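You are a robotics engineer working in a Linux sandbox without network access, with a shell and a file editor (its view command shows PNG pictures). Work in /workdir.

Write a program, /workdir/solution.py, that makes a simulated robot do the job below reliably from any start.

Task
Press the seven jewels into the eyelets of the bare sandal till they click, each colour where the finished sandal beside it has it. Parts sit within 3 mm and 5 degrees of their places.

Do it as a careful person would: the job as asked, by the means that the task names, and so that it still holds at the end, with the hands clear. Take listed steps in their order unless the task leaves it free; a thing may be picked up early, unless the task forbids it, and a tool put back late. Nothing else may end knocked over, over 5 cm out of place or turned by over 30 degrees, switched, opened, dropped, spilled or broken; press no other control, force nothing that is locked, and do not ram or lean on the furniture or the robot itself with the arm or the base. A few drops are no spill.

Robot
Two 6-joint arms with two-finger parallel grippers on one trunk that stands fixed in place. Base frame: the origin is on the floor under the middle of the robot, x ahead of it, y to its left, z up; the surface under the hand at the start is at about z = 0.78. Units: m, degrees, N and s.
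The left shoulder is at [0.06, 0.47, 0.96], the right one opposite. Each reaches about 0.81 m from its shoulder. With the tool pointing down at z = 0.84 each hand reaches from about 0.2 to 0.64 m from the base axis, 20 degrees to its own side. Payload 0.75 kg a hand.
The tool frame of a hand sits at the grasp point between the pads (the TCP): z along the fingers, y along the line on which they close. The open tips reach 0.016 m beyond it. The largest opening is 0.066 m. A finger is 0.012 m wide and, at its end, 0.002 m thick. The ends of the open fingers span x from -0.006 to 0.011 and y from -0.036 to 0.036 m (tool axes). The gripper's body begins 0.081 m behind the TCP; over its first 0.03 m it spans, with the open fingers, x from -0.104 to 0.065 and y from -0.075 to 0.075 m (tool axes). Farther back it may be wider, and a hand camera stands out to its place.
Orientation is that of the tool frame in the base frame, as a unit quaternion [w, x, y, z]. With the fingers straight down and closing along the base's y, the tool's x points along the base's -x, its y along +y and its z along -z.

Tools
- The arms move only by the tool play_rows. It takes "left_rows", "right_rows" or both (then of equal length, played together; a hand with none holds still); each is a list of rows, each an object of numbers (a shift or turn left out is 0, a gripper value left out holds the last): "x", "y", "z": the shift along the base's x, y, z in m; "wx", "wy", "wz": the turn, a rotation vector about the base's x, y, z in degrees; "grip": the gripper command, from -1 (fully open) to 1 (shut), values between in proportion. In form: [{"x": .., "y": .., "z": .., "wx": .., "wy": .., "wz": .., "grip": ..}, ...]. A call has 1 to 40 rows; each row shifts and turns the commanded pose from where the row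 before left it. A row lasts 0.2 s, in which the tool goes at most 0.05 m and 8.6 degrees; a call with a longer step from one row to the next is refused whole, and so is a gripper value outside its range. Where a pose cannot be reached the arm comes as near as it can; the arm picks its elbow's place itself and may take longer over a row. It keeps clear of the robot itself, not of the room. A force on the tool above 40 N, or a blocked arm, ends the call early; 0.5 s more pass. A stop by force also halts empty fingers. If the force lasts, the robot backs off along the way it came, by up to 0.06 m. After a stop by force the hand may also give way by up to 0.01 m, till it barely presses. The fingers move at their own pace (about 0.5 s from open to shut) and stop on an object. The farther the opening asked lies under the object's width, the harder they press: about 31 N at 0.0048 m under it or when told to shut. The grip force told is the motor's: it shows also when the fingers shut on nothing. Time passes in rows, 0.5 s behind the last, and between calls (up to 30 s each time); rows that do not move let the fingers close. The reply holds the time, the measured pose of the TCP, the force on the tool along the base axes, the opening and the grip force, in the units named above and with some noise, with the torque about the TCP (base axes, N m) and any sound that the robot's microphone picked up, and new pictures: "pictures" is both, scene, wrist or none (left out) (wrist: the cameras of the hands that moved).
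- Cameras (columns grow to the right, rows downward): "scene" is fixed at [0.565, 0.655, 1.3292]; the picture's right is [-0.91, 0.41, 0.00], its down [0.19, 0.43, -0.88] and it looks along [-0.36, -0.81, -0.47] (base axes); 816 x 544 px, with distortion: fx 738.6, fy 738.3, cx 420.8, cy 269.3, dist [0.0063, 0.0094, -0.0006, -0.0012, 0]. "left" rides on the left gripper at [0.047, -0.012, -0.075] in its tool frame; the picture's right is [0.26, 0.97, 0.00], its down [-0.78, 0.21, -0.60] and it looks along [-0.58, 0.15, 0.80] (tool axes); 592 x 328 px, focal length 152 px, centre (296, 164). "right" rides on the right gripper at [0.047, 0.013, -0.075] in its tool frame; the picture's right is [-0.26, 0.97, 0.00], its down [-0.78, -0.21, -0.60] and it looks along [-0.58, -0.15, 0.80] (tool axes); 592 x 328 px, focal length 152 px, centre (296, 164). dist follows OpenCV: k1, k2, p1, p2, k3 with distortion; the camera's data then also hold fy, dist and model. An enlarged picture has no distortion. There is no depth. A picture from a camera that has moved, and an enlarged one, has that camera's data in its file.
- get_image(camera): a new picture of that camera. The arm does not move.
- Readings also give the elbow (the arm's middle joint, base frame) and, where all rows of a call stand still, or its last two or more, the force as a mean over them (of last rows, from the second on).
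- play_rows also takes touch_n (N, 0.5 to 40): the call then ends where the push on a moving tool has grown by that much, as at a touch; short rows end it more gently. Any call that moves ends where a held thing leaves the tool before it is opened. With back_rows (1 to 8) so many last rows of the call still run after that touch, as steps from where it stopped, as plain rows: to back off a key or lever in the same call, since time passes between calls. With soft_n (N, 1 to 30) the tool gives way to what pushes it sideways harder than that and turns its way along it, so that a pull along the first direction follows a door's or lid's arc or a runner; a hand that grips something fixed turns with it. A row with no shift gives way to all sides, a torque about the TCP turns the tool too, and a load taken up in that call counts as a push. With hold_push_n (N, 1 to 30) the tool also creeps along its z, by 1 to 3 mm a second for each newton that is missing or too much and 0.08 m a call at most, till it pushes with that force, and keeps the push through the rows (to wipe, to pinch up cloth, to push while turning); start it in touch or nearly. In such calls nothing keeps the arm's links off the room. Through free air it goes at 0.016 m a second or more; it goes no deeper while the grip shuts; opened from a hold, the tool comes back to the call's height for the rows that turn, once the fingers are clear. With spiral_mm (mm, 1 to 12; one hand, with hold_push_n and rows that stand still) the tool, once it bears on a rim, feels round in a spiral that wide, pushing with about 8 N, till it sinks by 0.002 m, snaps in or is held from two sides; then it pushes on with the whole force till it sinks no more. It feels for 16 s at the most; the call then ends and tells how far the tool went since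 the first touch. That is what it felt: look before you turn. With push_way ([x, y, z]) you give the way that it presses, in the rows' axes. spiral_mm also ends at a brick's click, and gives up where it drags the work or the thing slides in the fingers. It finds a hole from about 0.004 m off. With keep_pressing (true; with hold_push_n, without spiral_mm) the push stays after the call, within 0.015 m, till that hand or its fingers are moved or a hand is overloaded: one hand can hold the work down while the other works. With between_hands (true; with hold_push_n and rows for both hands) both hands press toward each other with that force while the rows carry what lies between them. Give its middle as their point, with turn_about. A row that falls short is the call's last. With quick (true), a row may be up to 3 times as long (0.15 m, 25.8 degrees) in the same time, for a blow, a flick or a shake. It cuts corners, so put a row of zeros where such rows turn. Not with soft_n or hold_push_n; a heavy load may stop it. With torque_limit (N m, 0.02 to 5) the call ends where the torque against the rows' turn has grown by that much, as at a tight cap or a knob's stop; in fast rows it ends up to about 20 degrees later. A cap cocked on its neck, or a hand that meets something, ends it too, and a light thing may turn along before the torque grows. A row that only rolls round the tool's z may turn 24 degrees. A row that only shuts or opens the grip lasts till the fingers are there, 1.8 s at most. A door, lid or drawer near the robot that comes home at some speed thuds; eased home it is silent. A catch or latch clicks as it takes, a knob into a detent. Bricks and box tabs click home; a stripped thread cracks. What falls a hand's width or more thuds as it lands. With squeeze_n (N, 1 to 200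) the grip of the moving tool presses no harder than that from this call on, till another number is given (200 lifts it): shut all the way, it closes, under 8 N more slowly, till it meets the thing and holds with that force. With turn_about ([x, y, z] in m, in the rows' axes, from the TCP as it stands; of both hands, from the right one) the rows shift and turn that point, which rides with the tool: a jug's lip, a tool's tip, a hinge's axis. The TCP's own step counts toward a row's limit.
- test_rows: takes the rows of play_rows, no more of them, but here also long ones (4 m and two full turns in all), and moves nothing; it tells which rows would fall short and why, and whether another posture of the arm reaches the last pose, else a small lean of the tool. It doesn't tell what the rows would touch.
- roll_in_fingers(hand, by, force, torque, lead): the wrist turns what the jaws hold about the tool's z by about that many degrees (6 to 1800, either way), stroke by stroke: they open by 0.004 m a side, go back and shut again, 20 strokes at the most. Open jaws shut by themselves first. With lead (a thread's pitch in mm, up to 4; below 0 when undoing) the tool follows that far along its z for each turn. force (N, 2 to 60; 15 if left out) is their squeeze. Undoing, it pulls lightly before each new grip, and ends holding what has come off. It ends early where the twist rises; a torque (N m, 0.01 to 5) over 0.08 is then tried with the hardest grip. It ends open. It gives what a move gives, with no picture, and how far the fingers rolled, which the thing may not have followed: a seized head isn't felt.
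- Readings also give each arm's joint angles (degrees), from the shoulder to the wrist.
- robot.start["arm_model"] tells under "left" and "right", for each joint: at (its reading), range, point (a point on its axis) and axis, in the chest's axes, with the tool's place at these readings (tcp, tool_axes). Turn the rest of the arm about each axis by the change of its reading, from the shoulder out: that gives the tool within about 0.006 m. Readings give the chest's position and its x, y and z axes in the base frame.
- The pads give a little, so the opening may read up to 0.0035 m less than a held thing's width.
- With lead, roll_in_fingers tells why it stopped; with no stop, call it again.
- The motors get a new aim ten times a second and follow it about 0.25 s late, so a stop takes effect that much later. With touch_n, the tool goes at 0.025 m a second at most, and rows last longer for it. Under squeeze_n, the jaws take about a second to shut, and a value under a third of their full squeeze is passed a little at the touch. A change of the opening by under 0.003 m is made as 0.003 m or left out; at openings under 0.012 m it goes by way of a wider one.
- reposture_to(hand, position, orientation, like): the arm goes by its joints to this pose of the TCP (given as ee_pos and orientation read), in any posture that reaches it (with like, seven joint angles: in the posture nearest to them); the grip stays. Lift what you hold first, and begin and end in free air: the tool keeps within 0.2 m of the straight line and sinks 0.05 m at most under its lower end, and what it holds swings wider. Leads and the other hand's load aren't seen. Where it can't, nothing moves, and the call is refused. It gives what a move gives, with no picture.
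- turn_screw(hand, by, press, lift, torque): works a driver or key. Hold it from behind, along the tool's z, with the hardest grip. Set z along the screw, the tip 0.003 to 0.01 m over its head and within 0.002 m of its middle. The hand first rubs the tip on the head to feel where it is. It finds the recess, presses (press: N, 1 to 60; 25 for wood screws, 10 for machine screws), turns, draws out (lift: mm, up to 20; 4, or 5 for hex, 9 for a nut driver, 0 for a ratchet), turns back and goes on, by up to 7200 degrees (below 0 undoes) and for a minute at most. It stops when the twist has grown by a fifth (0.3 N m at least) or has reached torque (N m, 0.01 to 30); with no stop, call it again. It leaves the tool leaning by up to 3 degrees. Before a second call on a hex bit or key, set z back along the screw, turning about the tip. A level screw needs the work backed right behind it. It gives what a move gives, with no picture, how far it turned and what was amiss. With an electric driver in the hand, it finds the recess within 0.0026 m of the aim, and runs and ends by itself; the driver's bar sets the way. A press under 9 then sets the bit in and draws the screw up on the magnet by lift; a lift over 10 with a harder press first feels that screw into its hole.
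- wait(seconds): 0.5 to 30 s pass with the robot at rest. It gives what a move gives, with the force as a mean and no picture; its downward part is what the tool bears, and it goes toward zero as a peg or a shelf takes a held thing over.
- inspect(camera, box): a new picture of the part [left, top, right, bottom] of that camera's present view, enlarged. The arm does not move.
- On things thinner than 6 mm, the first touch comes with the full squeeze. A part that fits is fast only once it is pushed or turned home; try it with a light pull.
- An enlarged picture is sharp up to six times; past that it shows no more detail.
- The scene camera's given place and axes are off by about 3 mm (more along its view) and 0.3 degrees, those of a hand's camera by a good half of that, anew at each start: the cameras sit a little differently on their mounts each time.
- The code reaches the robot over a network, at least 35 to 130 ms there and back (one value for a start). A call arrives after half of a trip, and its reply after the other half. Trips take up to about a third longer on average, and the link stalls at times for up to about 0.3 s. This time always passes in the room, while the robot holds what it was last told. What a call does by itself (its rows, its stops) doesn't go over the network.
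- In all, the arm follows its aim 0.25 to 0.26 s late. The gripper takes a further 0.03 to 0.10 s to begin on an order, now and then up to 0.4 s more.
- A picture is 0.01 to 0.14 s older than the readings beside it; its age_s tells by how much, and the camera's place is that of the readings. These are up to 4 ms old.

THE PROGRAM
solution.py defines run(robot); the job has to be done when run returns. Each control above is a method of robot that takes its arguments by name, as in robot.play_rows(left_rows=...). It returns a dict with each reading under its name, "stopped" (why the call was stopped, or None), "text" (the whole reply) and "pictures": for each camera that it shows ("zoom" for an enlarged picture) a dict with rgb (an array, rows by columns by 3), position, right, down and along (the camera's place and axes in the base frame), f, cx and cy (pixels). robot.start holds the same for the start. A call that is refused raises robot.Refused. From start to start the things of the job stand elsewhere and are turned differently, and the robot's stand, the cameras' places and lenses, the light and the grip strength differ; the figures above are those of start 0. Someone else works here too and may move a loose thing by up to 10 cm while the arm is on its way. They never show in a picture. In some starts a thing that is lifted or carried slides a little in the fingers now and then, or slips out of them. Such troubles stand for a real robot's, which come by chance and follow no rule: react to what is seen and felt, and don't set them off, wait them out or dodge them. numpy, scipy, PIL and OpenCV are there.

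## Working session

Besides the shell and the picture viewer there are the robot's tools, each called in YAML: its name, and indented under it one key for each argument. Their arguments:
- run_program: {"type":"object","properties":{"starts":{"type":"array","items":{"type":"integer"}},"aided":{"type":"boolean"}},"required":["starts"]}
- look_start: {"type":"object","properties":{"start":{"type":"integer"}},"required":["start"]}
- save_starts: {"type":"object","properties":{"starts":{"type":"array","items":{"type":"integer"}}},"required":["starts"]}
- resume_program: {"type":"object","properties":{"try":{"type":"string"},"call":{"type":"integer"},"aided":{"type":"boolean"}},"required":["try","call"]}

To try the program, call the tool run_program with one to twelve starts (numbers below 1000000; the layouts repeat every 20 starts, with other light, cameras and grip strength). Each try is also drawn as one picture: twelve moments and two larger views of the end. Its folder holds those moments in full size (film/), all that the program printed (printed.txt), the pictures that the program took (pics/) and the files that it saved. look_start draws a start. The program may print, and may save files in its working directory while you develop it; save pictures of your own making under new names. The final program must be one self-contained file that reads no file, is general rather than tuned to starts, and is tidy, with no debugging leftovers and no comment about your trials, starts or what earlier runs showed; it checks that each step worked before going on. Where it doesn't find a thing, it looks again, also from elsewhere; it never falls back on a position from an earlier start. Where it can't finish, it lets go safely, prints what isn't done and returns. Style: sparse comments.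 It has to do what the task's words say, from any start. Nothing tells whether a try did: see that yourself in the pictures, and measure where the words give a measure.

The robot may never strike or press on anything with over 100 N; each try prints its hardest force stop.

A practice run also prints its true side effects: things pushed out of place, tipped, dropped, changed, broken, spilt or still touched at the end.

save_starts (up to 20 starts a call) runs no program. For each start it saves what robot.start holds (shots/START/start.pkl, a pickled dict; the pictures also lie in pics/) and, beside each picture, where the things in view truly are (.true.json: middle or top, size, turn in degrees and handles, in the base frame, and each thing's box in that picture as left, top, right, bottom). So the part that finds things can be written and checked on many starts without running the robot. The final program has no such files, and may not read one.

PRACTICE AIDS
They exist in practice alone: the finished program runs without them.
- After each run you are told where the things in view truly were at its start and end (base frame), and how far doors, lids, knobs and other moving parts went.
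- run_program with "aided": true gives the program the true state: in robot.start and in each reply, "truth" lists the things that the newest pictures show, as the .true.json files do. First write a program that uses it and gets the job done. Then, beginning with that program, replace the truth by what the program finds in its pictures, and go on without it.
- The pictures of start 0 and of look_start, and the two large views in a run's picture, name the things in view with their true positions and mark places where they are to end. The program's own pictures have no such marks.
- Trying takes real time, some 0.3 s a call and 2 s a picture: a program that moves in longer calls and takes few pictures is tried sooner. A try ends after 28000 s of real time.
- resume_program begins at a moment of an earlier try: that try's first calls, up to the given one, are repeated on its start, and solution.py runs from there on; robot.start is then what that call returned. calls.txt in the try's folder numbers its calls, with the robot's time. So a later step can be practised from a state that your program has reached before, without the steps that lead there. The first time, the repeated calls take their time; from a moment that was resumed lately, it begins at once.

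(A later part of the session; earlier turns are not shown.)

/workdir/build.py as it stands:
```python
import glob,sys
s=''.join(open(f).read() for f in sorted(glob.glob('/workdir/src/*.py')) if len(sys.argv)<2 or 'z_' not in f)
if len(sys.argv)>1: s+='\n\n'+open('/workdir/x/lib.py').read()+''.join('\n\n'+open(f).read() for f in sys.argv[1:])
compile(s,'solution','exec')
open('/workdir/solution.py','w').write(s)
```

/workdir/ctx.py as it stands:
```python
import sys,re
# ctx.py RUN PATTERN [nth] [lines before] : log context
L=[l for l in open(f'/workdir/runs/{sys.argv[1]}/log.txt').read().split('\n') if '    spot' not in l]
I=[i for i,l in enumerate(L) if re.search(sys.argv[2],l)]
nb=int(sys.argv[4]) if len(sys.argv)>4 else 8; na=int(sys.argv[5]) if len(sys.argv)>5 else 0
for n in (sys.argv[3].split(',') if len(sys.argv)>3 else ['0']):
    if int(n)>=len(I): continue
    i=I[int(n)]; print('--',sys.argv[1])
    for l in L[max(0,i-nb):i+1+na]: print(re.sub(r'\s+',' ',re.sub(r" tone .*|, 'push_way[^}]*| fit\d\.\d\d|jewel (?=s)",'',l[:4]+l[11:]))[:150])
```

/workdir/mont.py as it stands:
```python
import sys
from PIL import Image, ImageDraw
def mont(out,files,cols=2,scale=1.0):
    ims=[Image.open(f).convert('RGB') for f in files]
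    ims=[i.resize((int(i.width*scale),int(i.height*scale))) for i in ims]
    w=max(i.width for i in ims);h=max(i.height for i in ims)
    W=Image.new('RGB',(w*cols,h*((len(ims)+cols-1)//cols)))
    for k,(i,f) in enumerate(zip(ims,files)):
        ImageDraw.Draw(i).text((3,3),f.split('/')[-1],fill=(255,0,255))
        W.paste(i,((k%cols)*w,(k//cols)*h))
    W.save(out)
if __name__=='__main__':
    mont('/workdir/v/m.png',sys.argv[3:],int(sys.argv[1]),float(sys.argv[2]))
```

```bash
cd /workdir && python3 ctx.py 040_start419 "PICK" 0 4 32
```

```text
-- 040_start419
 69 n39 board s0.40 [384. -2.8 791.3] [-0.49 0.19 -0.85]
 69 n40 survey [480. 180. 795.]
 73 n41 board s0.00 [ 310.9 -120. 791.1] [-0. 0. -8.63]
 73 n42 survey [ 720. -330. 795.]
 73 PICK right
 77 n43 s0.72 at [ 754.8 -386.3 779.2] tilt 86 local [-21.1 -0.6 134.1] [ 0.08 -0.98 -0.21]
 78 n44 board s0.00 [382.5 -21.1 791.1] [-0. 0. -0.63]
 78 plan cost 455 tight 31 walls [(-11, 8)]
 79 take right cup 25 skew -80 open 28 tilt 42 want [ 3.5 -1.3 11. ] q [ 9. 60. 54. -14. 25. 19.]
 82 n45 s0.72 at [ 755.6 -388.4 781.4] tilt 87 local [ 3.3 -4. 49.2] [ 0.08 -0.99 -0.13]
 84 n46 s0.76 at [ 753.4 -387.3 782. ] tilt 88 local [ 9.5 -0.3 29. ] [ 0.07 -0.99 -0.12]
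 86 n47 s0.78 at [ 753.2 -385.9 782.1] tilt 88 local [ 6.1 -0.8 30.3] [ 0.05 -0.99 -0.14]
 88 n48 s0.74 at [ 753.4 -385.3 782.2] tilt 89 local [ 3.8 0.1 18.4] [ 0.06 -0.99 -0.15]
 90 n49 s0.76 at [ 753.4 -385.1 782.4] tilt 89 local [ 5.7 -0.8 11.6] [ 0.08 -0.98 -0.16]
 90 misfit 1.02 
 92 n50 s0.78 at [ 753.1 -385.2 782.7] tilt 88 local [ 6.9 -1.2 10.2] [ 0.09 -0.98 -0.17]
 92 misfit 1.58 
 94 n51 s0.80 at [ 752.2 -385.6 782.9] tilt 89 local [ 6.8 -1.4 10.5] [ 0.08 -0.98 -0.17]
 94 misfit 1.53 
 96 n52 s0.77 at [ 752.1 -385.7 782.8] tilt 89 local [ 5.7 -2.2 10.9] [ 0.08 -0.98 -0.16]
 96 misfit 0.98 
 97 right grip 1 {'squeeze_n': 6} w 18.7 F [13.02 1.3 -1.95] [ 747.6 -384.2 794.3]
 98 right grip 1 {'squeeze_n': 200} w 18.2 F [10.82 0.83 0.05] [ 747.1 -383.7 794.3]
 100 LAY right
 101 n53 s0.79 at [ 751.3 -383.7 804. ] tilt 90 local [ 5.4 -1.8 11.9] [ 0.06 -0.99 -0.13]
 101 spot [ 366.3 -363.8 788. ]
 101 laying cost 10 tooltilt 7 jeweltilt 90
 103 !! far off right [ -0.3 2.8 -18.6] F [ 9.2 1.9 -1.6]
 110 touched [ 1.5 0.6 -3.4] F [ 2.6 0.2 -1.4]
 113 FETCH
 117 n54 board s0.99 [383.8 -5.6 795.5] [0.28 0. 1.6 ]
 117 lean right [-0.76 -1.18 0. ]
 117 n55 survey [ 375.1 -191.2 795. ]
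 117 PICK right
 120 n56 s0.79 at [ 366.8 -367.3 786.8] tilt 87 local [-16.9 0.1 125.2] [ 0.95 -0.3 -0.06]
 121 n57 board s0.22 [379.7 -0. 777.3] [ 0.18 -0.71 0.7 ]
 121 plan cost 12 tight 0 walls []
```

View /workdir/runs/040_start419/film.png

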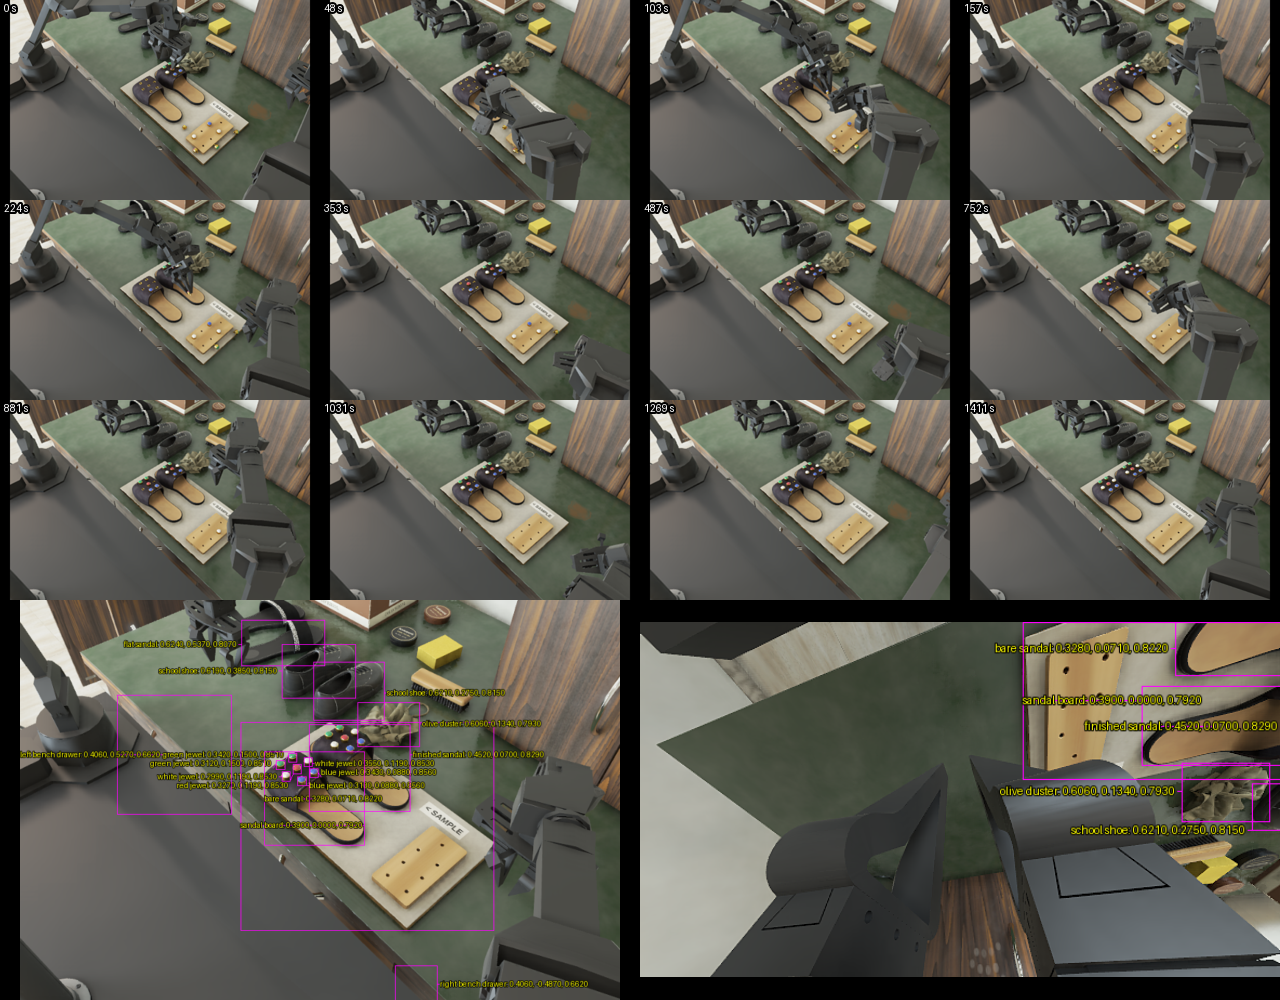

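```bash
cd /workdir && python3 - <<'E'
import json,glob
seen={}
for s in range(20):
    B=None;T={}
    for f in glob.glob(f'shots/{s}/pics/*.true.json'):
        j=json.load(open(f)); L=j if isinstance(j,list) else j.get('things',j)
        for t in L: T[t['name']+('' if 'shoe' not in t['name'] else '%.1f'%t['centre'][1])]=t
    B=T['sandal board']['centre']
    print(s,B,'|',' '.join('%s(%.2f,%.2f,%.2f)'%(n[:14].replace(' ','_'),t['centre'][0]-B[0],t['centre'][1]-B[1],t.get('foot_top_z',[0,t['centre'][2]])[1]) for n,t in T.items() if 'jewel' not in n and 'sandal' not in n and 'duster' not in n)[:330]) if s%4==0 else None
E
ls runs/040_start419/ | head -5; python3 mont.py 2 1 shots/3/pics/000_scene.png shots/8/pics/000_scene.png shots/3/pics/000_right.png shots/8/pics/000_right.png
```

```text
0 [0.44, 0.1, 0.792] | middle_bench_d(0.02,0.02,0.66)
calls.txt
film
film.png
keep.pkl
log.txtTraceback (most recent call last):
  File "<stdin>", line 8, in <module>
KeyError: 'sandal board'
```

View /workdir/v/m.png

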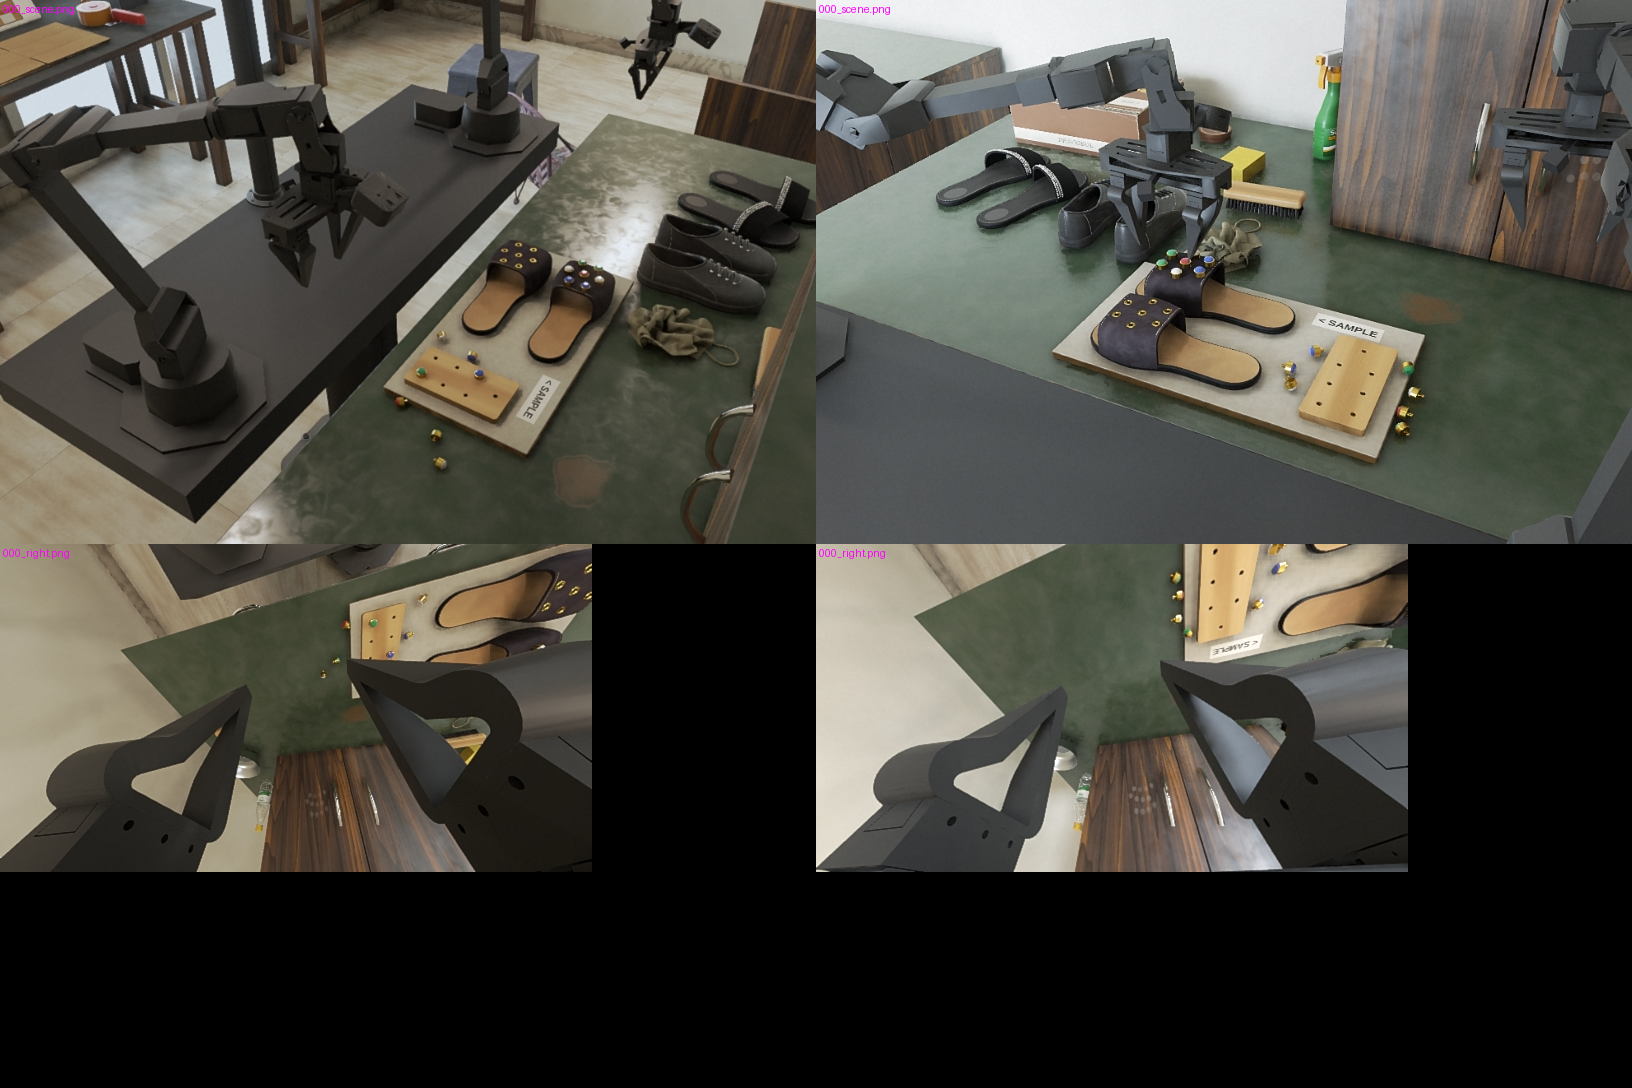

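```bash
cd /workdir && python3 build.py && awk 'length>120' solution.py | wc -l; diff -r src /tmp/src_038; rm -rf /tmp/src_041; cp -r src /tmp/src_041
```

```text
0
diff -r src/f_hand.py /tmp/src_038/f_hand.py
13,19d12
< # Farther ahead than this, a jewel may lie at the foot of something tall.
< CLEAR_DEPTH = 0.71
< 
< 
< def overhang(tool):
<     """How far the gripper's body stands out beyond the clear depth, in mm."""
<     return max(0.0, tool(BODY)[:, 0].max() - CLEAR_DEPTH) / MM
153c146
<         costs = [0.4 * self.strain(pose) + angle(pose.z, -UP) + overhang(pose) for pose in poses]
---
>         costs = [0.4 * self.strain(pose) + angle(pose.z, -UP) for pose in poses]
diff -r src/g_plan.py /tmp/src_038/g_plan.py
20c20
<     return 0.8 * tilt + skew + 3 * overhang(tool) + (max(0.0, 0.035 - room) + 20 * max(0.0, 0.012 - room)) / MM
---
>     return 0.8 * tilt + skew + (max(0.0, 0.035 - room) + 20 * max(0.0, 0.012 - room)) / MM
diff -r src/h_job.py /tmp/src_038/h_job.py
101c101
<         places = [np.array([x, y]) for x in (0.34, 0.48, 0.6, 0.72) for y in np.arange(-0.5, 0.55, 0.17)]
---
>         places = [np.array([x, y]) for x in (0.34, 0.48, 0.6) for y in np.arange(-0.5, 0.55, 0.17)]
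```

run_program:
  starts: [421,422,423,425,426,427,428,429,432,433,434,435]

```text
start 421: the program ran to its end; ended at 1334 s after 914 calls; force stops 0; side effects: none; picture: runs/041_start421/film.png
truly, at the start (base frame, m): red jewel middle [0.35, -0.187, 0.807], turned -90.0 degrees; white jewel middle [0.374, -0.085, 0.8], turned -126.0 degrees; white jewel middle [0.39, -0.187, 0.807], turned -90.0 degrees; green jewel middle [0.31, -0.187, 0.807], turned -90.0 degrees; green jewel middle [0.456, -0.088, 0.8], turned -71.0 degrees; blue jewel middle [0.28, -0.085, 0.8], turned 173.0 degrees; blue jewel middle [0.39, -0.143, 0.807], turned -90.0 degrees; bare sandal middle [0.328, 0.07, 0.822], turned 90.0 degrees; sandal board middle [0.39, 0.0, 0.792], turned -90.0 degrees; finished sandal middle [0.452, 0.07, 0.829], turned 90.0 degrees; olive duster middle [0.606, 0.134, 0.793], its own corners [[0.668, 0.196, 0.781], [0.549, 0.175, 0.782], [0.549, 0.104, 0.782], [0.67, 0.098, 0.782]], 36% lying open; school shoe middle [0.621, 0.275, 0.815], turned 4.0 degrees; tie of the olive duster middle [0.705, 0.13, 0.782]
truly, at the end (base frame, m): red jewel middle [0.327, 0.119, 0.853], turned 10.0 degrees; white jewel middle [0.355, 0.119, 0.853], turned -79.0 degrees; white jewel middle [0.299, 0.118, 0.853], turned 27.0 degrees; green jewel middle [0.341, 0.15, 0.851], turned 11.0 degrees; green jewel middle [0.311, 0.149, 0.851], turned -167.0 degrees; blue jewel middle [0.312, 0.087, 0.856], turned -114.0 degrees; blue jewel middle [0.342, 0.088, 0.856], turned 9.0 degrees; bare sandal middle [0.328, 0.071, 0.822], turned 91.0 degrees; finished sandal middle [0.452, 0.07, 0.829], turned 90.0 degrees; school shoe middle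 [0.621, 0.275, 0.815], turned 4.0 degrees; school shoe middle [0.619, 0.385, 0.815], turned 4.0 degrees; sandal board middle [0.39, 0.0, 0.792], turned -90.0 degrees; olive duster middle [0.606, 0.134, 0.793], its own corners [[0.668, 0.196, 0.781], [0.549, 0.175, 0.782], [0.549, 0.104, 0.782], [0.67, 0.098, 0.782]], 36% lying open; flat sandal middle [0.624, 0.537, 0.807], turned -12.0 degrees
truly, parts that move: left small cupboard door turns from 0 (shut) to 112 (open) degrees: 0 at the start, 0 to 0 on the way, 0 at the end; middle bench drawer slides from 0 (shut) to 330 (open) mm: 0 at the start, 0 to 0 on the way, 0 at the end; right small cupboard door turns from 0 (shut) to 112 (open) degrees: 0 at the start, 0 to 0 on the way, 0 at the end
A step did not work: the jewel is not where it was.
A step did not work: the hand came down beside the eyelet.
All seven jewels have clicked in and match the sample.

start 422: the program ran to its end; ended at 1017 s after 742 calls; force stops 0; side effects: none; picture: runs/041_start422/film.png
truly, at the start (base frame, m): red jewel middle [0.45, -0.087, 0.807], turned -90.0 degrees; white jewel middle [0.376, -0.042, 0.8], turned -60.0 degrees; white jewel middle [0.538, -0.188, 0.788], turned -31.0 degrees; green jewel middle [0.434, -0.158, 0.788], turned 87.0 degrees; green jewel middle [0.587, -0.082, 0.8], turned 138.0 degrees; blue jewel middle [0.437, 0.013, 0.8], turned 141.0 degrees; blue jewel middle [0.535, 0.0, 0.8], turned 50.0 degrees; bare sandal middle [0.428, 0.17, 0.822], turned 90.0 degrees; sandal board middle [0.49, 0.1, 0.792], turned -90.0 degrees; finished sandal middle [0.552, 0.17, 0.829], turned 90.0 degrees; middle bench drawer middle [0.506, 0.12, 0.662], slid to 0.0 (shut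 0.0, open 0.33)
truly, at the end (base frame, m): red jewel middle [0.426, 0.221, 0.853], turned -7.0 degrees; white jewel middle [0.398, 0.219, 0.853], turned -77.0 degrees; white jewel middle [0.454, 0.223, 0.853], turned 80.0 degrees; green jewel middle [0.439, 0.253, 0.851], turned -77.0 degrees; green jewel middle [0.409, 0.251, 0.851], turned -12.0 degrees; blue jewel middle [0.443, 0.191, 0.856], turned -73.0 degrees; blue jewel middle [0.413, 0.189, 0.856], turned 175.0 degrees; bare sandal middle [0.429, 0.173, 0.822], turned 93.0 degrees; finished sandal middle [0.552, 0.169, 0.829], turned 90.0 degrees; sandal board middle [0.49, 0.099, 0.792], turned -90.0 degrees; right bench drawer middle [0.506, -0.387, 0.662], slid to 0.0 (shut 0.0, open 0.33); middle bench drawer middle [0.506, 0.12, 0.662], slid to 0.0 (shut 0.0, open 0.33); olive duster middle [0.706, 0.234, 0.793], its own corners [[0.768, 0.296, 0.781], [0.649, 0.275, 0.782], [0.649, 0.204, 0.782], [0.77, 0.198, 0.782]], 36% lying open; school shoe middle [0.721, 0.375, 0.815], turned 4.0 degrees
truly, parts that move: middle bench drawer slides from 0 (shut) to 330 (open) mm: 0 at the start, 0 to 0 on the way, 0 at the end; right bench drawer slides from 0 (shut) to 330 (open) mm: 0 at the start, 0 to 0 on the way, 0 at the end; left small cupboard door turns from 0 (shut) to 112 (open) degrees: 0 at the start, 0 to 0 on the way, 0 at the end; right small cupboard door turns from 0 (shut) to 112 (open) degrees: 0 at the start, 0 to 0 on the way, 0 at the end
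A step did not work: something is in the fingers' way.
All seven jewels have clicked in and match the sample.

start 423: the program ran to its end; ended at 1109 s after 779 calls; force stops 0; side effects: none; picture: runs/041_start423/film.png
truly, at the start (base frame, m): red jewel middle [0.306, -0.288, 0.788], turned -114.0 degrees; white jewel middle [0.29, -0.14, 0.8], turned -38.0 degrees; white jewel middle [0.414, -0.356, 0.788], turned -92.0 degrees; green jewel middle [0.31, -0.237, 0.807], turned -90.0 degrees; green jewel middle [0.385, -0.318, 0.788], turned 101.0 degrees; blue jewel middle [0.357, -0.154, 0.8], turned -71.0 degrees; blue jewel middle [0.39, -0.193, 0.807], turned -90.0 degrees; bare sandal middle [0.328, 0.02, 0.822], turned 90.0 degrees; sandal board middle [0.39, -0.05, 0.792], turned -90.0 degrees; finished sandal middle [0.452, 0.02, 0.829], turned 90.0 degrees; middle bench drawer middle [0.406, -0.03, 0.662], slid to 0.0 (shut 0.0, open 0.33); right small cupboard door middle [0.774, -0.469, 1.002], turned to 0.0 degrees (shut 0.0, open 112.0); olive duster middle [0.606, 0.084, 0.793], its own corners [[0.668, 0.146, 0.781], [0.549, 0.125, 0.782], [0.549, 0.055, 0.782], [0.67, 0.049, 0.782]], 36% lying open
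truly, at the end (base frame, m): red jewel middle [0.329, 0.068, 0.853], turned -109.0 degrees; white jewel middle [0.301, 0.068, 0.853], turned -138.0 degrees; white jewel middle [0.357, 0.068, 0.853], turned 75.0 degrees; green jewel middle [0.344, 0.099, 0.851], turned -83.0 degrees; green jewel middle [0.314, 0.099, 0.851], turned -103.0 degrees; blue jewel middle [0.314, 0.037, 0.856], turned -141.0 degrees; blue jewel middle [0.344, 0.037, 0.856], turned -22.0 degrees; bare sandal middle [0.328, 0.02, 0.822], turned 90.0 degrees; sandal board middle [0.39, -0.05, 0.792], turned -90.0 degrees; school shoe middle [0.619, 0.335, 0.815], turned 4.0 degrees; finished sandal middle [0.452, 0.02, 0.829], turned 90.0 degrees; school shoe middle [0.621, 0.225, 0.815], turned 4.0 degrees; left bench drawer middle [0.406, 0.477, 0.662], slid to 0.0 (shut 0.0, open 0.33); flat sandal middle [0.624, 0.487, 0.807], turned -12.0 degrees; olive duster middle [0.606, 0.084, 0.793], its own corners [[0.668, 0.146, 0.781], [0.549, 0.125, 0.782], [0.549, 0.055, 0.782], [0.67, 0.049, 0.782]], 36% lying open; middle bench drawer middle [0.406, -0.03, 0.662], slid to 0.0 (shut 0.0, open 0.33)
truly, parts that move: middle bench drawer slides from 0 (shut) to 330 (open) mm: 0 at the start, 0 to 0 on the way, 0 at the end; right small cupboard door turns from 0 (shut) to 112 (open) degrees: 0 at the start, 0 to 0 on the way, 0 at the end; left bench drawer slides from 0 (shut) to 330 (open) mm: 0 at the start, 0 to 0 on the way, 0 at the end; left small cupboard door turns from 0 (shut) to 112 (open) degrees: 0 at the start, 0 to 0 on the way, 0 at the end; right bench drawer slides from 0 (shut) to 330 (open) mm: 0 at the start, 0 to 0 on the way, 0 at the end
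A step did not work: the hand came down beside the eyelet.
All seven jewels have clicked in and match the sample.

start 425: the program ran to its end; ended at 954 s after 669 calls; force stops 0; side effects: none; picture: runs/041_start425/film.png
truly, at the start (base frame, m): red jewel middle [0.35, -0.137, 0.807], turned -90.0 degrees; white jewel middle [0.34, -0.044, 0.8], turned 75.0 degrees; white jewel middle [0.433, -0.194, 0.788], turned -175.0 degrees; green jewel middle [0.276, -0.112, 0.8], turned 133.0 degrees; green jewel middle [0.477, -0.08, 0.8], turned -83.0 degrees; blue jewel middle [0.415, -0.036, 0.8], turned 136.0 degrees; blue jewel middle [0.39, -0.093, 0.807], turned -90.0 degrees; bare sandal middle [0.328, 0.12, 0.822], turned 90.0 degrees; sandal board middle [0.39, 0.05, 0.792], turned -90.0 degrees; finished sandal middle [0.452, 0.12, 0.829], turned 90.0 degrees; middle bench drawer middle [0.406, 0.07, 0.662], slid to 0.0 (shut 0.0, open 0.33); left small cupboard door middle [0.774, -0.091, 1.002], turned to 0.0 degrees (shut 0.0, open 112.0); olive duster middle [0.606, 0.184, 0.793], its own corners [[0.668, 0.246, 0.781], [0.549, 0.225, 0.782], [0.549, 0.155, 0.782], [0.67, 0.149, 0.782]], 36% lying open; right small cupboard door middle [0.774, -0.369, 1.002], turned to 0.0 degrees (shut 0.0, open 112.0)
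truly, at the end (base frame, m): red jewel middle [0.328, 0.169, 0.853], turned -37.0 degrees; white jewel middle [0.356, 0.169, 0.853], turned -134.0 degrees; white jewel middle [0.3, 0.169, 0.853], turned 144.0 degrees; green jewel middle [0.343, 0.2, 0.851], turned -36.0 degrees; green jewel middle [0.313, 0.2, 0.851], turned -154.0 degrees; blue jewel middle [0.313, 0.138, 0.856], turned -76.0 degrees; blue jewel middle [0.343, 0.138, 0.856], turned -5.0 degrees; bare sandal middle [0.328, 0.121, 0.822], turned 90.0 degrees; finished sandal middle [0.452, 0.12, 0.829], turned 90.0 degrees; school shoe middle [0.621, 0.325, 0.815], turned 4.0 degrees; sandal board middle [0.39, 0.05, 0.792], turned -90.0 degrees; school shoe middle [0.619, 0.435, 0.815], turned 4.0 degrees; olive duster middle [0.606, 0.184, 0.793], its own corners [[0.668, 0.246, 0.781], [0.549, 0.225, 0.782], [0.549, 0.155, 0.782], [0.67, 0.149, 0.782]], 36% lying open; left bench drawer middle [0.406, 0.577, 0.662], slid to 0.0 (shut 0.0, open 0.33); middle bench drawer middle [0.406, 0.07, 0.662], slid to 0.0 (shut 0.0, open 0.33); right small cupboard door middle [0.774, -0.369, 1.002], turned to 0.0 degrees (shut 0.0, open 112.0)
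truly, parts that move: middle bench drawer slides from 0 (shut) to 330 (open) mm: 0 at the start, 0 to 0 on the way, 0 at the end; left small cupboard door turns from 0 (shut) to 112 (open) degrees: 0 at the start, 0 to 0 on the way, 0 at the end; right small cupboard door turns from 0 (shut) to 112 (open) degrees: 0 at the start, 0 to 0 on the way, 0 at the end; left bench drawer slides from 0 (shut) to 330 (open) mm: 0 at the start, 0 to 0 on the way, 0 at the end
A step did not work: the jewel is not where it was.
All seven jewels have clicked in and match the sample.

start 426: the program ran to its end; ended at 1093 s after 711 calls; force stops 0; side effects: none; picture: runs/041_start426/film.png
truly, at the start (base frame, m): red jewel middle [0.4, -0.137, 0.807], turned -90.0 degrees; white jewel middle [0.325, -0.081, 0.8], turned 88.0 degrees; white jewel middle [0.453, -0.211, 0.788], turned 177.0 degrees; green jewel middle [0.389, -0.195, 0.79], turned -114.0 degrees; green jewel middle [0.518, -0.165, 0.802], turned 109.0 degrees; blue jewel middle [0.416, -0.043, 0.8], turned 1.0 degrees; blue jewel middle [0.45, -0.041, 0.8], turned 163.0 degrees; bare sandal middle [0.378, 0.12, 0.822], turned 90.0 degrees; sandal board middle [0.44, 0.05, 0.792], turned -90.0 degrees; finished sandal middle [0.502, 0.12, 0.829], turned 90.0 degrees
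truly, at the end (base frame, m): red jewel middle [0.379, 0.169, 0.853], turned -13.0 degrees; white jewel middle [0.407, 0.169, 0.853], turned -97.0 degrees; white jewel middle [0.351, 0.168, 0.853], turned 82.0 degrees; green jewel middle [0.393, 0.2, 0.851], turned -85.0 degrees; green jewel middle [0.363, 0.199, 0.851], turned 103.0 degrees; blue jewel middle [0.394, 0.138, 0.856], turned -97.0 degrees; blue jewel middle [0.364, 0.137, 0.856], turned -44.0 degrees; bare sandal middle [0.379, 0.121, 0.822], turned 91.0 degrees; finished sandal middle [0.502, 0.12, 0.829], turned 90.0 degrees; right bench drawer middle [0.456, -0.437, 0.662], slid to 0.0 (shut 0.0, open 0.33); sandal board middle [0.44, 0.05, 0.792], turned -90.0 degrees; school shoe middle [0.671, 0.325, 0.815], turned 4.0 degrees; school shoe middle [0.669, 0.435, 0.815], turned 4.0 degrees; olive duster middle [0.656, 0.184, 0.793], its own corners [[0.718, 0.246, 0.781], [0.599, 0.225, 0.782], [0.599, 0.154, 0.782], [0.72, 0.148, 0.782]], 36% lying open; left bench drawer middle [0.456, 0.577, 0.662], slid to 0.0 (shut 0.0, open 0.33); middle bench drawer middle [0.456, 0.07, 0.662], slid to 0.0 (shut 0.0, open 0.33)
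truly, parts that move: middle bench drawer slides from 0 (shut) to 330 (open) mm: 0 at the start, 0 to 0 on the way, 0 at the end; left bench drawer slides from 0 (shut) to 330 (open) mm: 0 at the start, 0 to 0 on the way, 0 at the end; right bench drawer slides from 0 (shut) to 330 (open) mm: 0 at the start, 0 to 0 on the way, 0 at the end; left small cupboard door turns from 0 (shut) to 112 (open) degrees: 0 at the start, 0 to 0 on the way, 0 at the end; right small cupboard door turns from 0 (shut) to 112 (open) degrees: 0 at the start, 0 to 0 on the way, 0 at the end
A step did not work: the jewel is not where it was.
A step did not work: the hand came down beside the eyelet.
All seven jewels have clicked in and match the sample.

start 427: the program ran to its end; ended at 931 s after 596 calls; force stops 0; side effects: none; picture: runs/041_start427/film.png
truly, at the start (base frame, m): red jewel middle [0.333, -0.075, 0.8], turned 139.0 degrees; white jewel middle [0.285, 0.042, 0.8], turned 98.0 degrees; white jewel middle [0.376, -0.067, 0.8], turned 94.0 degrees; green jewel middle [0.281, -0.07, 0.8], turned 150.0 degrees; green jewel middle [0.452, -0.096, 0.788], turned -83.0 degrees; blue jewel middle [0.358, 0.071, 0.8], turned -38.0 degrees; blue jewel middle [0.4, 0.059, 0.8], turned 41.0 degrees; bare sandal middle [0.328, 0.22, 0.822], turned 90.0 degrees; sandal board middle [0.39, 0.15, 0.792], turned -90.0 degrees; finished sandal middle [0.452, 0.22, 0.829], turned 90.0 degrees; olive duster middle [0.606, 0.284, 0.793], its own corners [[0.668, 0.346, 0.781], [0.549, 0.325, 0.782], [0.549, 0.254, 0.782], [0.67, 0.248, 0.782]], 36% lying open; right small cupboard door middle [0.774, -0.269, 1.002], turned to 0.0 degrees (shut 0.0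, open 112.0); left small cupboard door middle [0.774, 0.009, 1.002], turned to 0.0 degrees (shut 0.0, open 112.0)
truly, at the end (base frame, m): red jewel middle [0.328, 0.269, 0.853], turned -46.0 degrees; white jewel middle [0.3, 0.269, 0.853], turned -64.0 degrees; white jewel middle [0.356, 0.269, 0.853], turned -84.0 degrees; green jewel middle [0.313, 0.3, 0.851], turned -81.0 degrees; green jewel middle [0.343, 0.3, 0.851], turned -135.0 degrees; blue jewel middle [0.313, 0.238, 0.856], turned -163.0 degrees; blue jewel middle [0.343, 0.238, 0.856], turned 170.0 degrees; bare sandal middle [0.328, 0.221, 0.822], turned 90.0 degrees; finished sandal middle [0.452, 0.22, 0.829], turned 90.0 degrees; sandal board middle [0.39, 0.15, 0.792], turned -90.0 degrees; olive duster middle [0.606, 0.284, 0.793], its own corners [[0.668, 0.346, 0.781], [0.549, 0.325, 0.782], [0.549, 0.254, 0.782], [0.67, 0.248, 0.782]], 36% lying open; school shoe middle [0.621, 0.425, 0.815], turned 4.0 degrees; school shoe middle [0.619, 0.535, 0.815], turned 4.0 degrees; tie of the olive duster middle [0.705, 0.28, 0.782]
truly, parts that move: right small cupboard door turns from 0 (shut) to 112 (open) degrees: 0 at the start, 0 to 0 on the way, 0 at the end; left small cupboard door turns from 0 (shut) to 112 (open) degrees: 0 at the start, 0 to 0 on the way, 0 at the end; right bench drawer slides from 0 (shut) to 330 (open) mm: 0 at the start, 0 to 0 on the way, 0 at the end; middle bench drawer slides from 0 (shut) to 330 (open) mm: 0 at the start, 0 to 0 on the way, 0 at the end
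All seven jewels have clicked in and match the sample.

start 428: the program ran to its end; ended at 1074 s after 703 calls; force stops 0; side effects: none; picture: runs/041_start428/film.png
truly, at the start (base frame, m): red jewel middle [0.355, -0.291, 0.788], turned 177.0 degrees; white jewel middle [0.332, -0.146, 0.802], turned 111.0 degrees; white jewel middle [0.395, -0.296, 0.788], turned 80.0 degrees; green jewel middle [0.325, -0.297, 0.788], turned 51.0 degrees; green jewel middle [0.427, -0.275, 0.8], turned 117.0 degrees; blue jewel middle [0.361, -0.133, 0.8], turned -2.0 degrees; blue jewel middle [0.409, -0.155, 0.8], turned 36.0 degrees; bare sandal middle [0.328, 0.02, 0.822], turned 90.0 degrees; sandal board middle [0.39, -0.05, 0.792], turned -90.0 degrees; finished sandal middle [0.452, 0.02, 0.829], turned 90.0 degrees; middle bench drawer middle [0.406, -0.03, 0.662], slid to 0.0 (shut 0.0, open 0.33); olive duster middle [0.606, 0.084, 0.793], its own corners [[0.668, 0.146, 0.781], [0.549, 0.125, 0.782], [0.549, 0.055, 0.782], [0.67, 0.049, 0.782]], 36% lying open; right small cupboard door middle [0.774, -0.469, 1.002], turned to 0.0 degrees (shut 0.0, open 112.0)
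truly, at the end (base frame, m): red jewel middle [0.328, 0.068, 0.853], turned 136.0 degrees; white jewel middle [0.3, 0.068, 0.853], turned 58.0 degrees; white jewel middle [0.356, 0.069, 0.853], turned -73.0 degrees; green jewel middle [0.312, 0.099, 0.851], turned -72.0 degrees; green jewel middle [0.342, 0.099, 0.851], turned -71.0 degrees; blue jewel middle [0.313, 0.037, 0.856], turned 147.0 degrees; blue jewel middle [0.343, 0.037, 0.856], turned 47.0 degrees; bare sandal middle [0.328, 0.02, 0.822], turned 91.0 degrees; sandal board middle [0.39, -0.05, 0.792], turned -90.0 degrees; school shoe middle [0.619, 0.335, 0.815], turned 4.0 degrees; finished sandal middle [0.452, 0.02, 0.829], turned 90.0 degrees; left bench drawer middle [0.406, 0.477, 0.662], slid to 0.0 (shut 0.0, open 0.33); school shoe middle [0.621, 0.225, 0.815], turned 4.0 degrees; flat sandal middle [0.624, 0.487, 0.807], turned -12.0 degrees; olive duster middle [0.606, 0.084, 0.793], its own corners [[0.668, 0.146, 0.781], [0.549, 0.125, 0.782], [0.549, 0.055, 0.782], [0.67, 0.049, 0.782]], 36% lying open; middle bench drawer middle [0.406, -0.03, 0.662], slid to 0.0 (shut 0.0, open 0.33)
truly, parts that move: middle bench drawer slides from 0 (shut) to 330 (open) mm: 0 at the start, 0 to 0 on the way, 0 at the end; right small cupboard door turns from 0 (shut) to 112 (open) degrees: 0 at the start, 0 to 0 on the way, 0 at the end; left bench drawer slides from 0 (shut) to 330 (open) mm: 0 at the start, 0 to 0 on the way, 0 at the end; left small cupboard door turns from 0 (shut) to 112 (open) degrees: 0 at the start, 0 to 0 on the way, 0 at the end; right bench drawer slides from 0 (shut) to 330 (open) mm: 0 at the start, 0 to 0 on the way, 0 at the end
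A step did not work: the fingers did not close on the jewel.
A step did not work: the fingers did not close on the jewel.
All seven jewels have clicked in and match the sample.

start 429: the program ran to its end; ended at 936 s after 654 calls; force stops 0; side effects: none; picture: runs/041_start429/film.png
truly, at the start (base frame, m): red jewel middle [0.327, -0.321, 0.788], turned 65.0 degrees; white jewel middle [0.367, -0.149, 0.8], turned 145.0 degrees; white jewel middle [0.44, -0.3, 0.788], turned -178.0 degrees; green jewel middle [0.371, -0.299, 0.788], turned -107.0 degrees; green jewel middle [0.489, -0.26, 0.8], turned 178.0 degrees; blue jewel middle [0.35, -0.237, 0.807], turned -23.0 degrees; blue jewel middle [0.39, -0.193, 0.807], turned -90.0 degrees; bare sandal middle [0.328, 0.02, 0.822], turned 90.0 degrees; sandal board middle [0.39, -0.05, 0.792], turned -90.0 degrees; finished sandal middle [0.452, 0.02, 0.829], turned 90.0 degrees; middle bench drawer middle [0.406, -0.03, 0.662], slid to 0.0 (shut 0.0, open 0.33); olive duster middle [0.606, 0.084, 0.793], its own corners [[0.668, 0.146, 0.781], [0.549, 0.125, 0.782], [0.549, 0.054, 0.782], [0.67, 0.048, 0.782]], 36% lying open
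truly, at the end (base frame, m): red jewel middle [0.328, 0.067, 0.853], turned -78.0 degrees; white jewel middle [0.356, 0.068, 0.853], turned -48.0 degrees; white jewel middle [0.3, 0.067, 0.853], turned -168.0 degrees; green jewel middle [0.313, 0.098, 0.851], turned -69.0 degrees; green jewel middle [0.343, 0.098, 0.851], turned -39.0 degrees; blue jewel middle [0.343, 0.036, 0.856], turned 14.0 degrees; blue jewel middle [0.313, 0.036, 0.856], turned -7.0 degrees; bare sandal middle [0.328, 0.019, 0.822], turned 90.0 degrees; sandal board middle [0.39, -0.05, 0.792], turned -90.0 degrees; school shoe middle [0.619, 0.335, 0.815], turned 4.0 degrees; finished sandal middle [0.452, 0.02, 0.829], turned 90.0 degrees; left bench drawer middle [0.406, 0.477, 0.662], slid to 0.0 (shut 0.0, open 0.33); school shoe middle [0.621, 0.225, 0.815], turned 4.0 degrees; flat sandal middle [0.624, 0.487, 0.807], turned -12.0 degrees; olive duster middle [0.606, 0.084, 0.793], its own corners [[0.668, 0.146, 0.781], [0.549, 0.125, 0.782], [0.549, 0.054, 0.782], [0.67, 0.048, 0.782]], 36% lying open
truly, parts that move: middle bench drawer slides from 0 (shut) to 330 (open) mm: 0 at the start, 0 to 0 on the way, 0 at the end; left bench drawer slides from 0 (shut) to 330 (open) mm: 0 at the start, 0 to 0 on the way, 0 at the end; left small cupboard door turns from 0 (shut) to 112 (open) degrees: 0 at the start, 0 to 0 on the way, 0 at the end; right small cupboard door turns from 0 (shut) to 112 (open) degrees: 0 at the start, 0 to 0 on the way, 0 at the end
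All seven jewels have clicked in and match the sample.

start 432: the program ran to its end; ended at 930 s after 619 calls; force stops 0; side effects: none; picture: runs/041_start432/film.png
truly, at the start (base frame, m): red jewel middle [0.418, -0.123, 0.8], turned 123.0 degrees; white jewel middle [0.395, -0.003, 0.8], turned 44.0 degrees; white jewel middle [0.457, -0.13, 0.8], turned 154.0 degrees; green jewel middle [0.41, -0.196, 0.788], turned -42.0 degrees; green jewel middle [0.468, -0.009, 0.8], turned -21.0 degrees; blue jewel middle [0.345, -0.002, 0.8], turned 72.0 degrees; blue jewel middle [0.44, -0.043, 0.807], turned -90.0 degrees; bare sandal middle [0.378, 0.17, 0.822], turned 90.0 degrees; sandal board middle [0.44, 0.1, 0.792], turned -90.0 degrees; finished sandal middle [0.502, 0.17, 0.829], turned 90.0 degrees; middle bench drawer middle [0.456, 0.12, 0.662], slid to 0.0 (shut 0.0, open 0.33); olive duster middle [0.656, 0.234, 0.793], its own corners [[0.718, 0.296, 0.781], [0.599, 0.275, 0.782], [0.599, 0.205, 0.782], [0.72, 0.199, 0.782]], 36% lying open
truly, at the end (base frame, m): red jewel middle [0.378, 0.217, 0.853], turned -106.0 degrees; white jewel middle [0.406, 0.218, 0.853], turned -96.0 degrees; white jewel middle [0.35, 0.216, 0.853], turned -102.0 degrees; green jewel middle [0.362, 0.248, 0.851], turned 45.0 degrees; green jewel middle [0.392, 0.249, 0.851], turned -96.0 degrees; blue jewel middle [0.394, 0.187, 0.856], turned -95.0 degrees; blue jewel middle [0.364, 0.186, 0.856], turned 12.0 degrees; bare sandal middle [0.38, 0.169, 0.822], turned 92.0 degrees; finished sandal middle [0.502, 0.169, 0.829], turned 90.0 degrees; sandal board middle [0.439, 0.099, 0.792], turned -90.0 degrees; right bench drawer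 middle [0.456, -0.387, 0.662], slid to 0.0 (shut 0.0, open 0.33); olive duster middle [0.656, 0.234, 0.793], its own corners [[0.718, 0.296, 0.781], [0.599, 0.275, 0.782], [0.599, 0.205, 0.782], [0.72, 0.199, 0.782]], 36% lying open; school shoe middle [0.671, 0.375, 0.815], turned 4.0 degrees; middle bench drawer middle [0.456, 0.12, 0.662], slid to 0.0 (shut 0.0, open 0.33); school shoe middle [0.669, 0.485, 0.815], turned 4.0 degrees
truly, parts that move: middle bench drawer slides from 0 (shut) to 330 (open) mm: 0 at the start, 0 to 0 on the way, 0 at the end; left small cupboard door turns from 0 (shut) to 112 (open) degrees: 0 at the start, 0 to 0 on the way, 0 at the end; right small cupboard door turns from 0 (shut) to 112 (open) degrees: 0 at the start, 0 to 0 on the way, 0 at the end; right bench drawer slides from 0 (shut) to 330 (open) mm: 0 at the start, 0 to 0 on the way, 0 at the end
All seven jewels have clicked in and match the sample.

start 433: the program ran to its end; ended at 904 s after 633 calls; force stops 0; side effects: none; picture: runs/041_start433/film.png
truly, at the start (base frame, m): red jewel middle [0.329, -0.269, 0.788], turned -95.0 degrees; white jewel middle [0.322, -0.108, 0.8], turned -9.0 degrees; white jewel middle [0.383, -0.242, 0.788], turned -173.0 degrees; green jewel middle [0.318, -0.247, 0.788], turned -85.0 degrees; green jewel middle [0.503, -0.172, 0.8], turned 153.0 degrees; blue jewel middle [0.377, -0.107, 0.802], turned 81.0 degrees; blue jewel middle [0.39, -0.187, 0.807], turned -169.0 degrees; bare sandal middle [0.328, 0.07, 0.822], turned 90.0 degrees; sandal board middle [0.39, 0.0, 0.792], turned -90.0 degrees; finished sandal middle [0.452, 0.07, 0.829], turned 90.0 degrees; middle bench drawer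 middle [0.406, 0.02, 0.662], slid to 0.0 (shut 0.0, open 0.33); olive duster middle [0.606, 0.134, 0.793], its own corners [[0.668, 0.196, 0.781], [0.549, 0.175, 0.782], [0.549, 0.105, 0.782], [0.67, 0.099, 0.782]], 36% lying open
truly, at the end (base frame, m): red jewel middle [0.329, 0.117, 0.853], turned -101.0 degrees; white jewel middle [0.301, 0.117, 0.853], turned -131.0 degrees; white jewel middle [0.357, 0.117, 0.853], turned 144.0 degrees; green jewel middle [0.314, 0.148, 0.851], turned -14.0 degrees; green jewel middle [0.344, 0.148, 0.851], turned -71.0 degrees; blue jewel middle [0.344, 0.086, 0.856], turned -46.0 degrees; blue jewel middle [0.314, 0.086, 0.856], turned -67.0 degrees; bare sandal middle [0.329, 0.069, 0.822], turned 90.0 degrees; finished sandal middle [0.452, 0.07, 0.829], turned 90.0 degrees; school shoe middle [0.621, 0.275, 0.815], turned 4.0 degrees; school shoe middle [0.619, 0.385, 0.815], turned 4.0 degrees; sandal board middle [0.39, 0.0, 0.792], turned -90.0 degrees; left bench drawer middle [0.406, 0.527, 0.662], slid to 0.0 (shut 0.0, open 0.33); olive duster middle [0.606, 0.134, 0.793], its own corners [[0.668, 0.196, 0.781], [0.549, 0.175, 0.782], [0.549, 0.105, 0.782], [0.67, 0.099, 0.782]], 36% lying open; flat sandal middle [0.624, 0.537, 0.807], turned -12.0 degrees; right small cupboard door middle [0.774, -0.419, 1.002], turned to 0.0 degrees (shut 0.0, open 112.0)
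truly, parts that move: middle bench drawer slides from 0 (shut) to 330 (open) mm: 0 at the start, 0 to 0 on the way, 0 at the end; left bench drawer slides from 0 (shut) to 330 (open) mm: 0 at the start, 0 to 0 on the way, 0 at the end; left small cupboard door turns from 0 (shut) to 112 (open) degrees: 0 at the start, 0 to 0 on the way, 0 at the end; right small cupboard door turns from 0 (shut) to 112 (open) degrees: 0 at the start, 0 to 0 on the way, 0 at the end
All seven jewels have clicked in and match the sample.

start 434: the program ran to its end; ended at 1154 s after 753 calls; force stops 0; side effects: none; picture: runs/041_start434/film.png
truly, at the start (base frame, m): red jewel middle [0.371, -0.135, 0.788], turned 78.0 degrees; white jewel middle [0.31, 0.007, 0.807], turned -90.0 degrees; white jewel middle [0.39, -0.037, 0.807], turned -90.0 degrees; green jewel middle [0.335, -0.108, 0.788], turned 54.0 degrees; green jewel middle [0.415, -0.099, 0.788], turned -70.0 degrees; blue jewel middle [0.35, 0.007, 0.807], turned -90.0 degrees; blue jewel middle [0.39, 0.007, 0.807], turned -90.0 degrees; bare sandal middle [0.328, 0.22, 0.822], turned 90.0 degrees; sandal board middle [0.39, 0.15, 0.792], turned -90.0 degrees; finished sandal middle [0.452, 0.22, 0.829], turned 90.0 degrees; olive duster middle [0.606, 0.284, 0.793], its own corners [[0.668, 0.346, 0.781], [0.549, 0.325, 0.782], [0.549, 0.255, 0.782], [0.67, 0.249, 0.782]], 36% lying open
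truly, at the end (base frame, m): red jewel middle [0.325, 0.272, 0.853], turned -98.0 degrees; white jewel middle [0.297, 0.27, 0.853], turned 13.0 degrees; white jewel middle [0.353, 0.273, 0.853], turned 9.0 degrees; green jewel middle [0.339, 0.303, 0.851], turned -111.0 degrees; green jewel middle [0.309, 0.302, 0.851], turned -64.0 degrees; blue jewel middle [0.342, 0.241, 0.856], turned 50.0 degrees; blue jewel middle [0.312, 0.24, 0.856], turned 49.0 degrees; bare sandal middle [0.327, 0.224, 0.822], turned 93.0 degrees; finished sandal middle [0.452, 0.22, 0.829], turned 90.0 degrees; sandal board middle [0.39, 0.15, 0.792], turned -90.0 degrees; olive duster middle [0.606, 0.284, 0.793], its own corners [[0.668, 0.346, 0.781], [0.549, 0.325, 0.782], [0.549, 0.255, 0.782], [0.67, 0.249, 0.782]], 36% lying open; school shoe middle [0.621, 0.425, 0.815], turned 4.0 degrees; school shoe middle [0.619, 0.535, 0.815], turned 4.0 degrees; tie of the olive duster middle [0.705, 0.28, 0.782]
truly, parts that move: left small cupboard door turns from 0 (shut) to 112 (open) degrees: 0 at the start, 0 to 0 on the way, 0 at the end; right small cupboard door turns from 0 (shut) to 112 (open) degrees: 0 at the start, 0 to 0 on the way, 0 at the end
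All seven jewels have clicked in and match the sample.

start 435: the program ran to its end; ended at 1100 s after 761 calls; force stops 0; side effects: none; picture: runs/041_start435/film.png
truly, at the start (base frame, m): red jewel middle [0.276, -0.203, 0.8], turned 51.0 degrees; white jewel middle [0.34, -0.086, 0.8], turned 33.0 degrees; white jewel middle [0.39, -0.187, 0.807], turned -90.0 degrees; green jewel middle [0.336, -0.226, 0.8], turned 110.0 degrees; green jewel middle [0.394, -0.243, 0.788], turned -177.0 degrees; blue jewel middle [0.281, -0.112, 0.8], turned 101.0 degrees; blue jewel middle [0.38, -0.106, 0.802], turned 101.0 degrees; bare sandal middle [0.328, 0.07, 0.822], turned 90.0 degrees; sandal board middle [0.39, 0.0, 0.792], turned -90.0 degrees; finished sandal middle [0.452, 0.07, 0.829], turned 90.0 degrees; right small cupboard door middle [0.774, -0.419, 1.002], turned to 0.0 degrees (shut 0.0, open 112.0); middle bench drawer middle [0.406, 0.02, 0.662], slid to 0.0 (shut 0.0, open 0.33); olive duster middle [0.606, 0.134, 0.793], its own corners [[0.668, 0.196, 0.781], [0.549, 0.175, 0.782], [0.549, 0.104, 0.782], [0.67, 0.098, 0.782]], 36% lying open
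truly, at the end (base frame, m): red jewel middle [0.328, 0.119, 0.853], turned -102.0 degrees; white jewel middle [0.356, 0.12, 0.853], turned -57.0 degrees; white jewel middle [0.3, 0.118, 0.853], turned 12.0 degrees; green jewel middle [0.342, 0.151, 0.851], turned -134.0 degrees; green jewel middle [0.312, 0.15, 0.851], turned -103.0 degrees; blue jewel middle [0.314, 0.088, 0.856], turned -115.0 degrees; blue jewel middle [0.344, 0.089, 0.856], turned 98.0 degrees; bare sandal middle [0.329, 0.071, 0.822], turned 92.0 degrees; finished sandal middle [0.452, 0.07, 0.829], turned 90.0 degrees; school shoe middle [0.619, 0.385, 0.815], turned 4.0 degrees; school shoe middle [0.621, 0.275, 0.815], turned 4.0 degrees; sandal board middle [0.39, 0.0, 0.792], turned -90.0 degrees; left bench drawer middle [0.406, 0.527, 0.662], slid to 0.0 (shut 0.0, open 0.33); olive duster middle [0.606, 0.134, 0.793], its own corners [[0.668, 0.196, 0.781], [0.549, 0.175, 0.782], [0.549, 0.104, 0.782], [0.67, 0.098, 0.782]], 36% lying open; flat sandal middle [0.624, 0.537, 0.807], turned -12.0 degrees
truly, parts that move: right small cupboard door turns from 0 (shut) to 112 (open) degrees: 0 at the start, 0 to 0 on the way, 0 at the end; middle bench drawer slides from 0 (shut) to 330 (open) mm: 0 at the start, 0 to 0 on the way, 0 at the end; left bench drawer slides from 0 (shut) to 330 (open) mm: 0 at the start, 0 to 0 on the way, 0 at the end; left small cupboard door turns from 0 (shut) to 112 (open) degrees: 0 at the start, 0 to 0 on the way, 0 at the end; right bench drawer slides from 0 (shut) to 330 (open) mm: 0 at the start, 0 to 0 on the way, 0 at the end
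A step did not work: the fingers did not close on the jewel.
A step did not work: the hand came down beside the eyelet.
A step did not work: the jewel is not where it was.
A step did not work: the jewel is not where it was.
A step did not work: the hand came down beside the eyelet.
All seven jewels have clicked in and match the sample.
```

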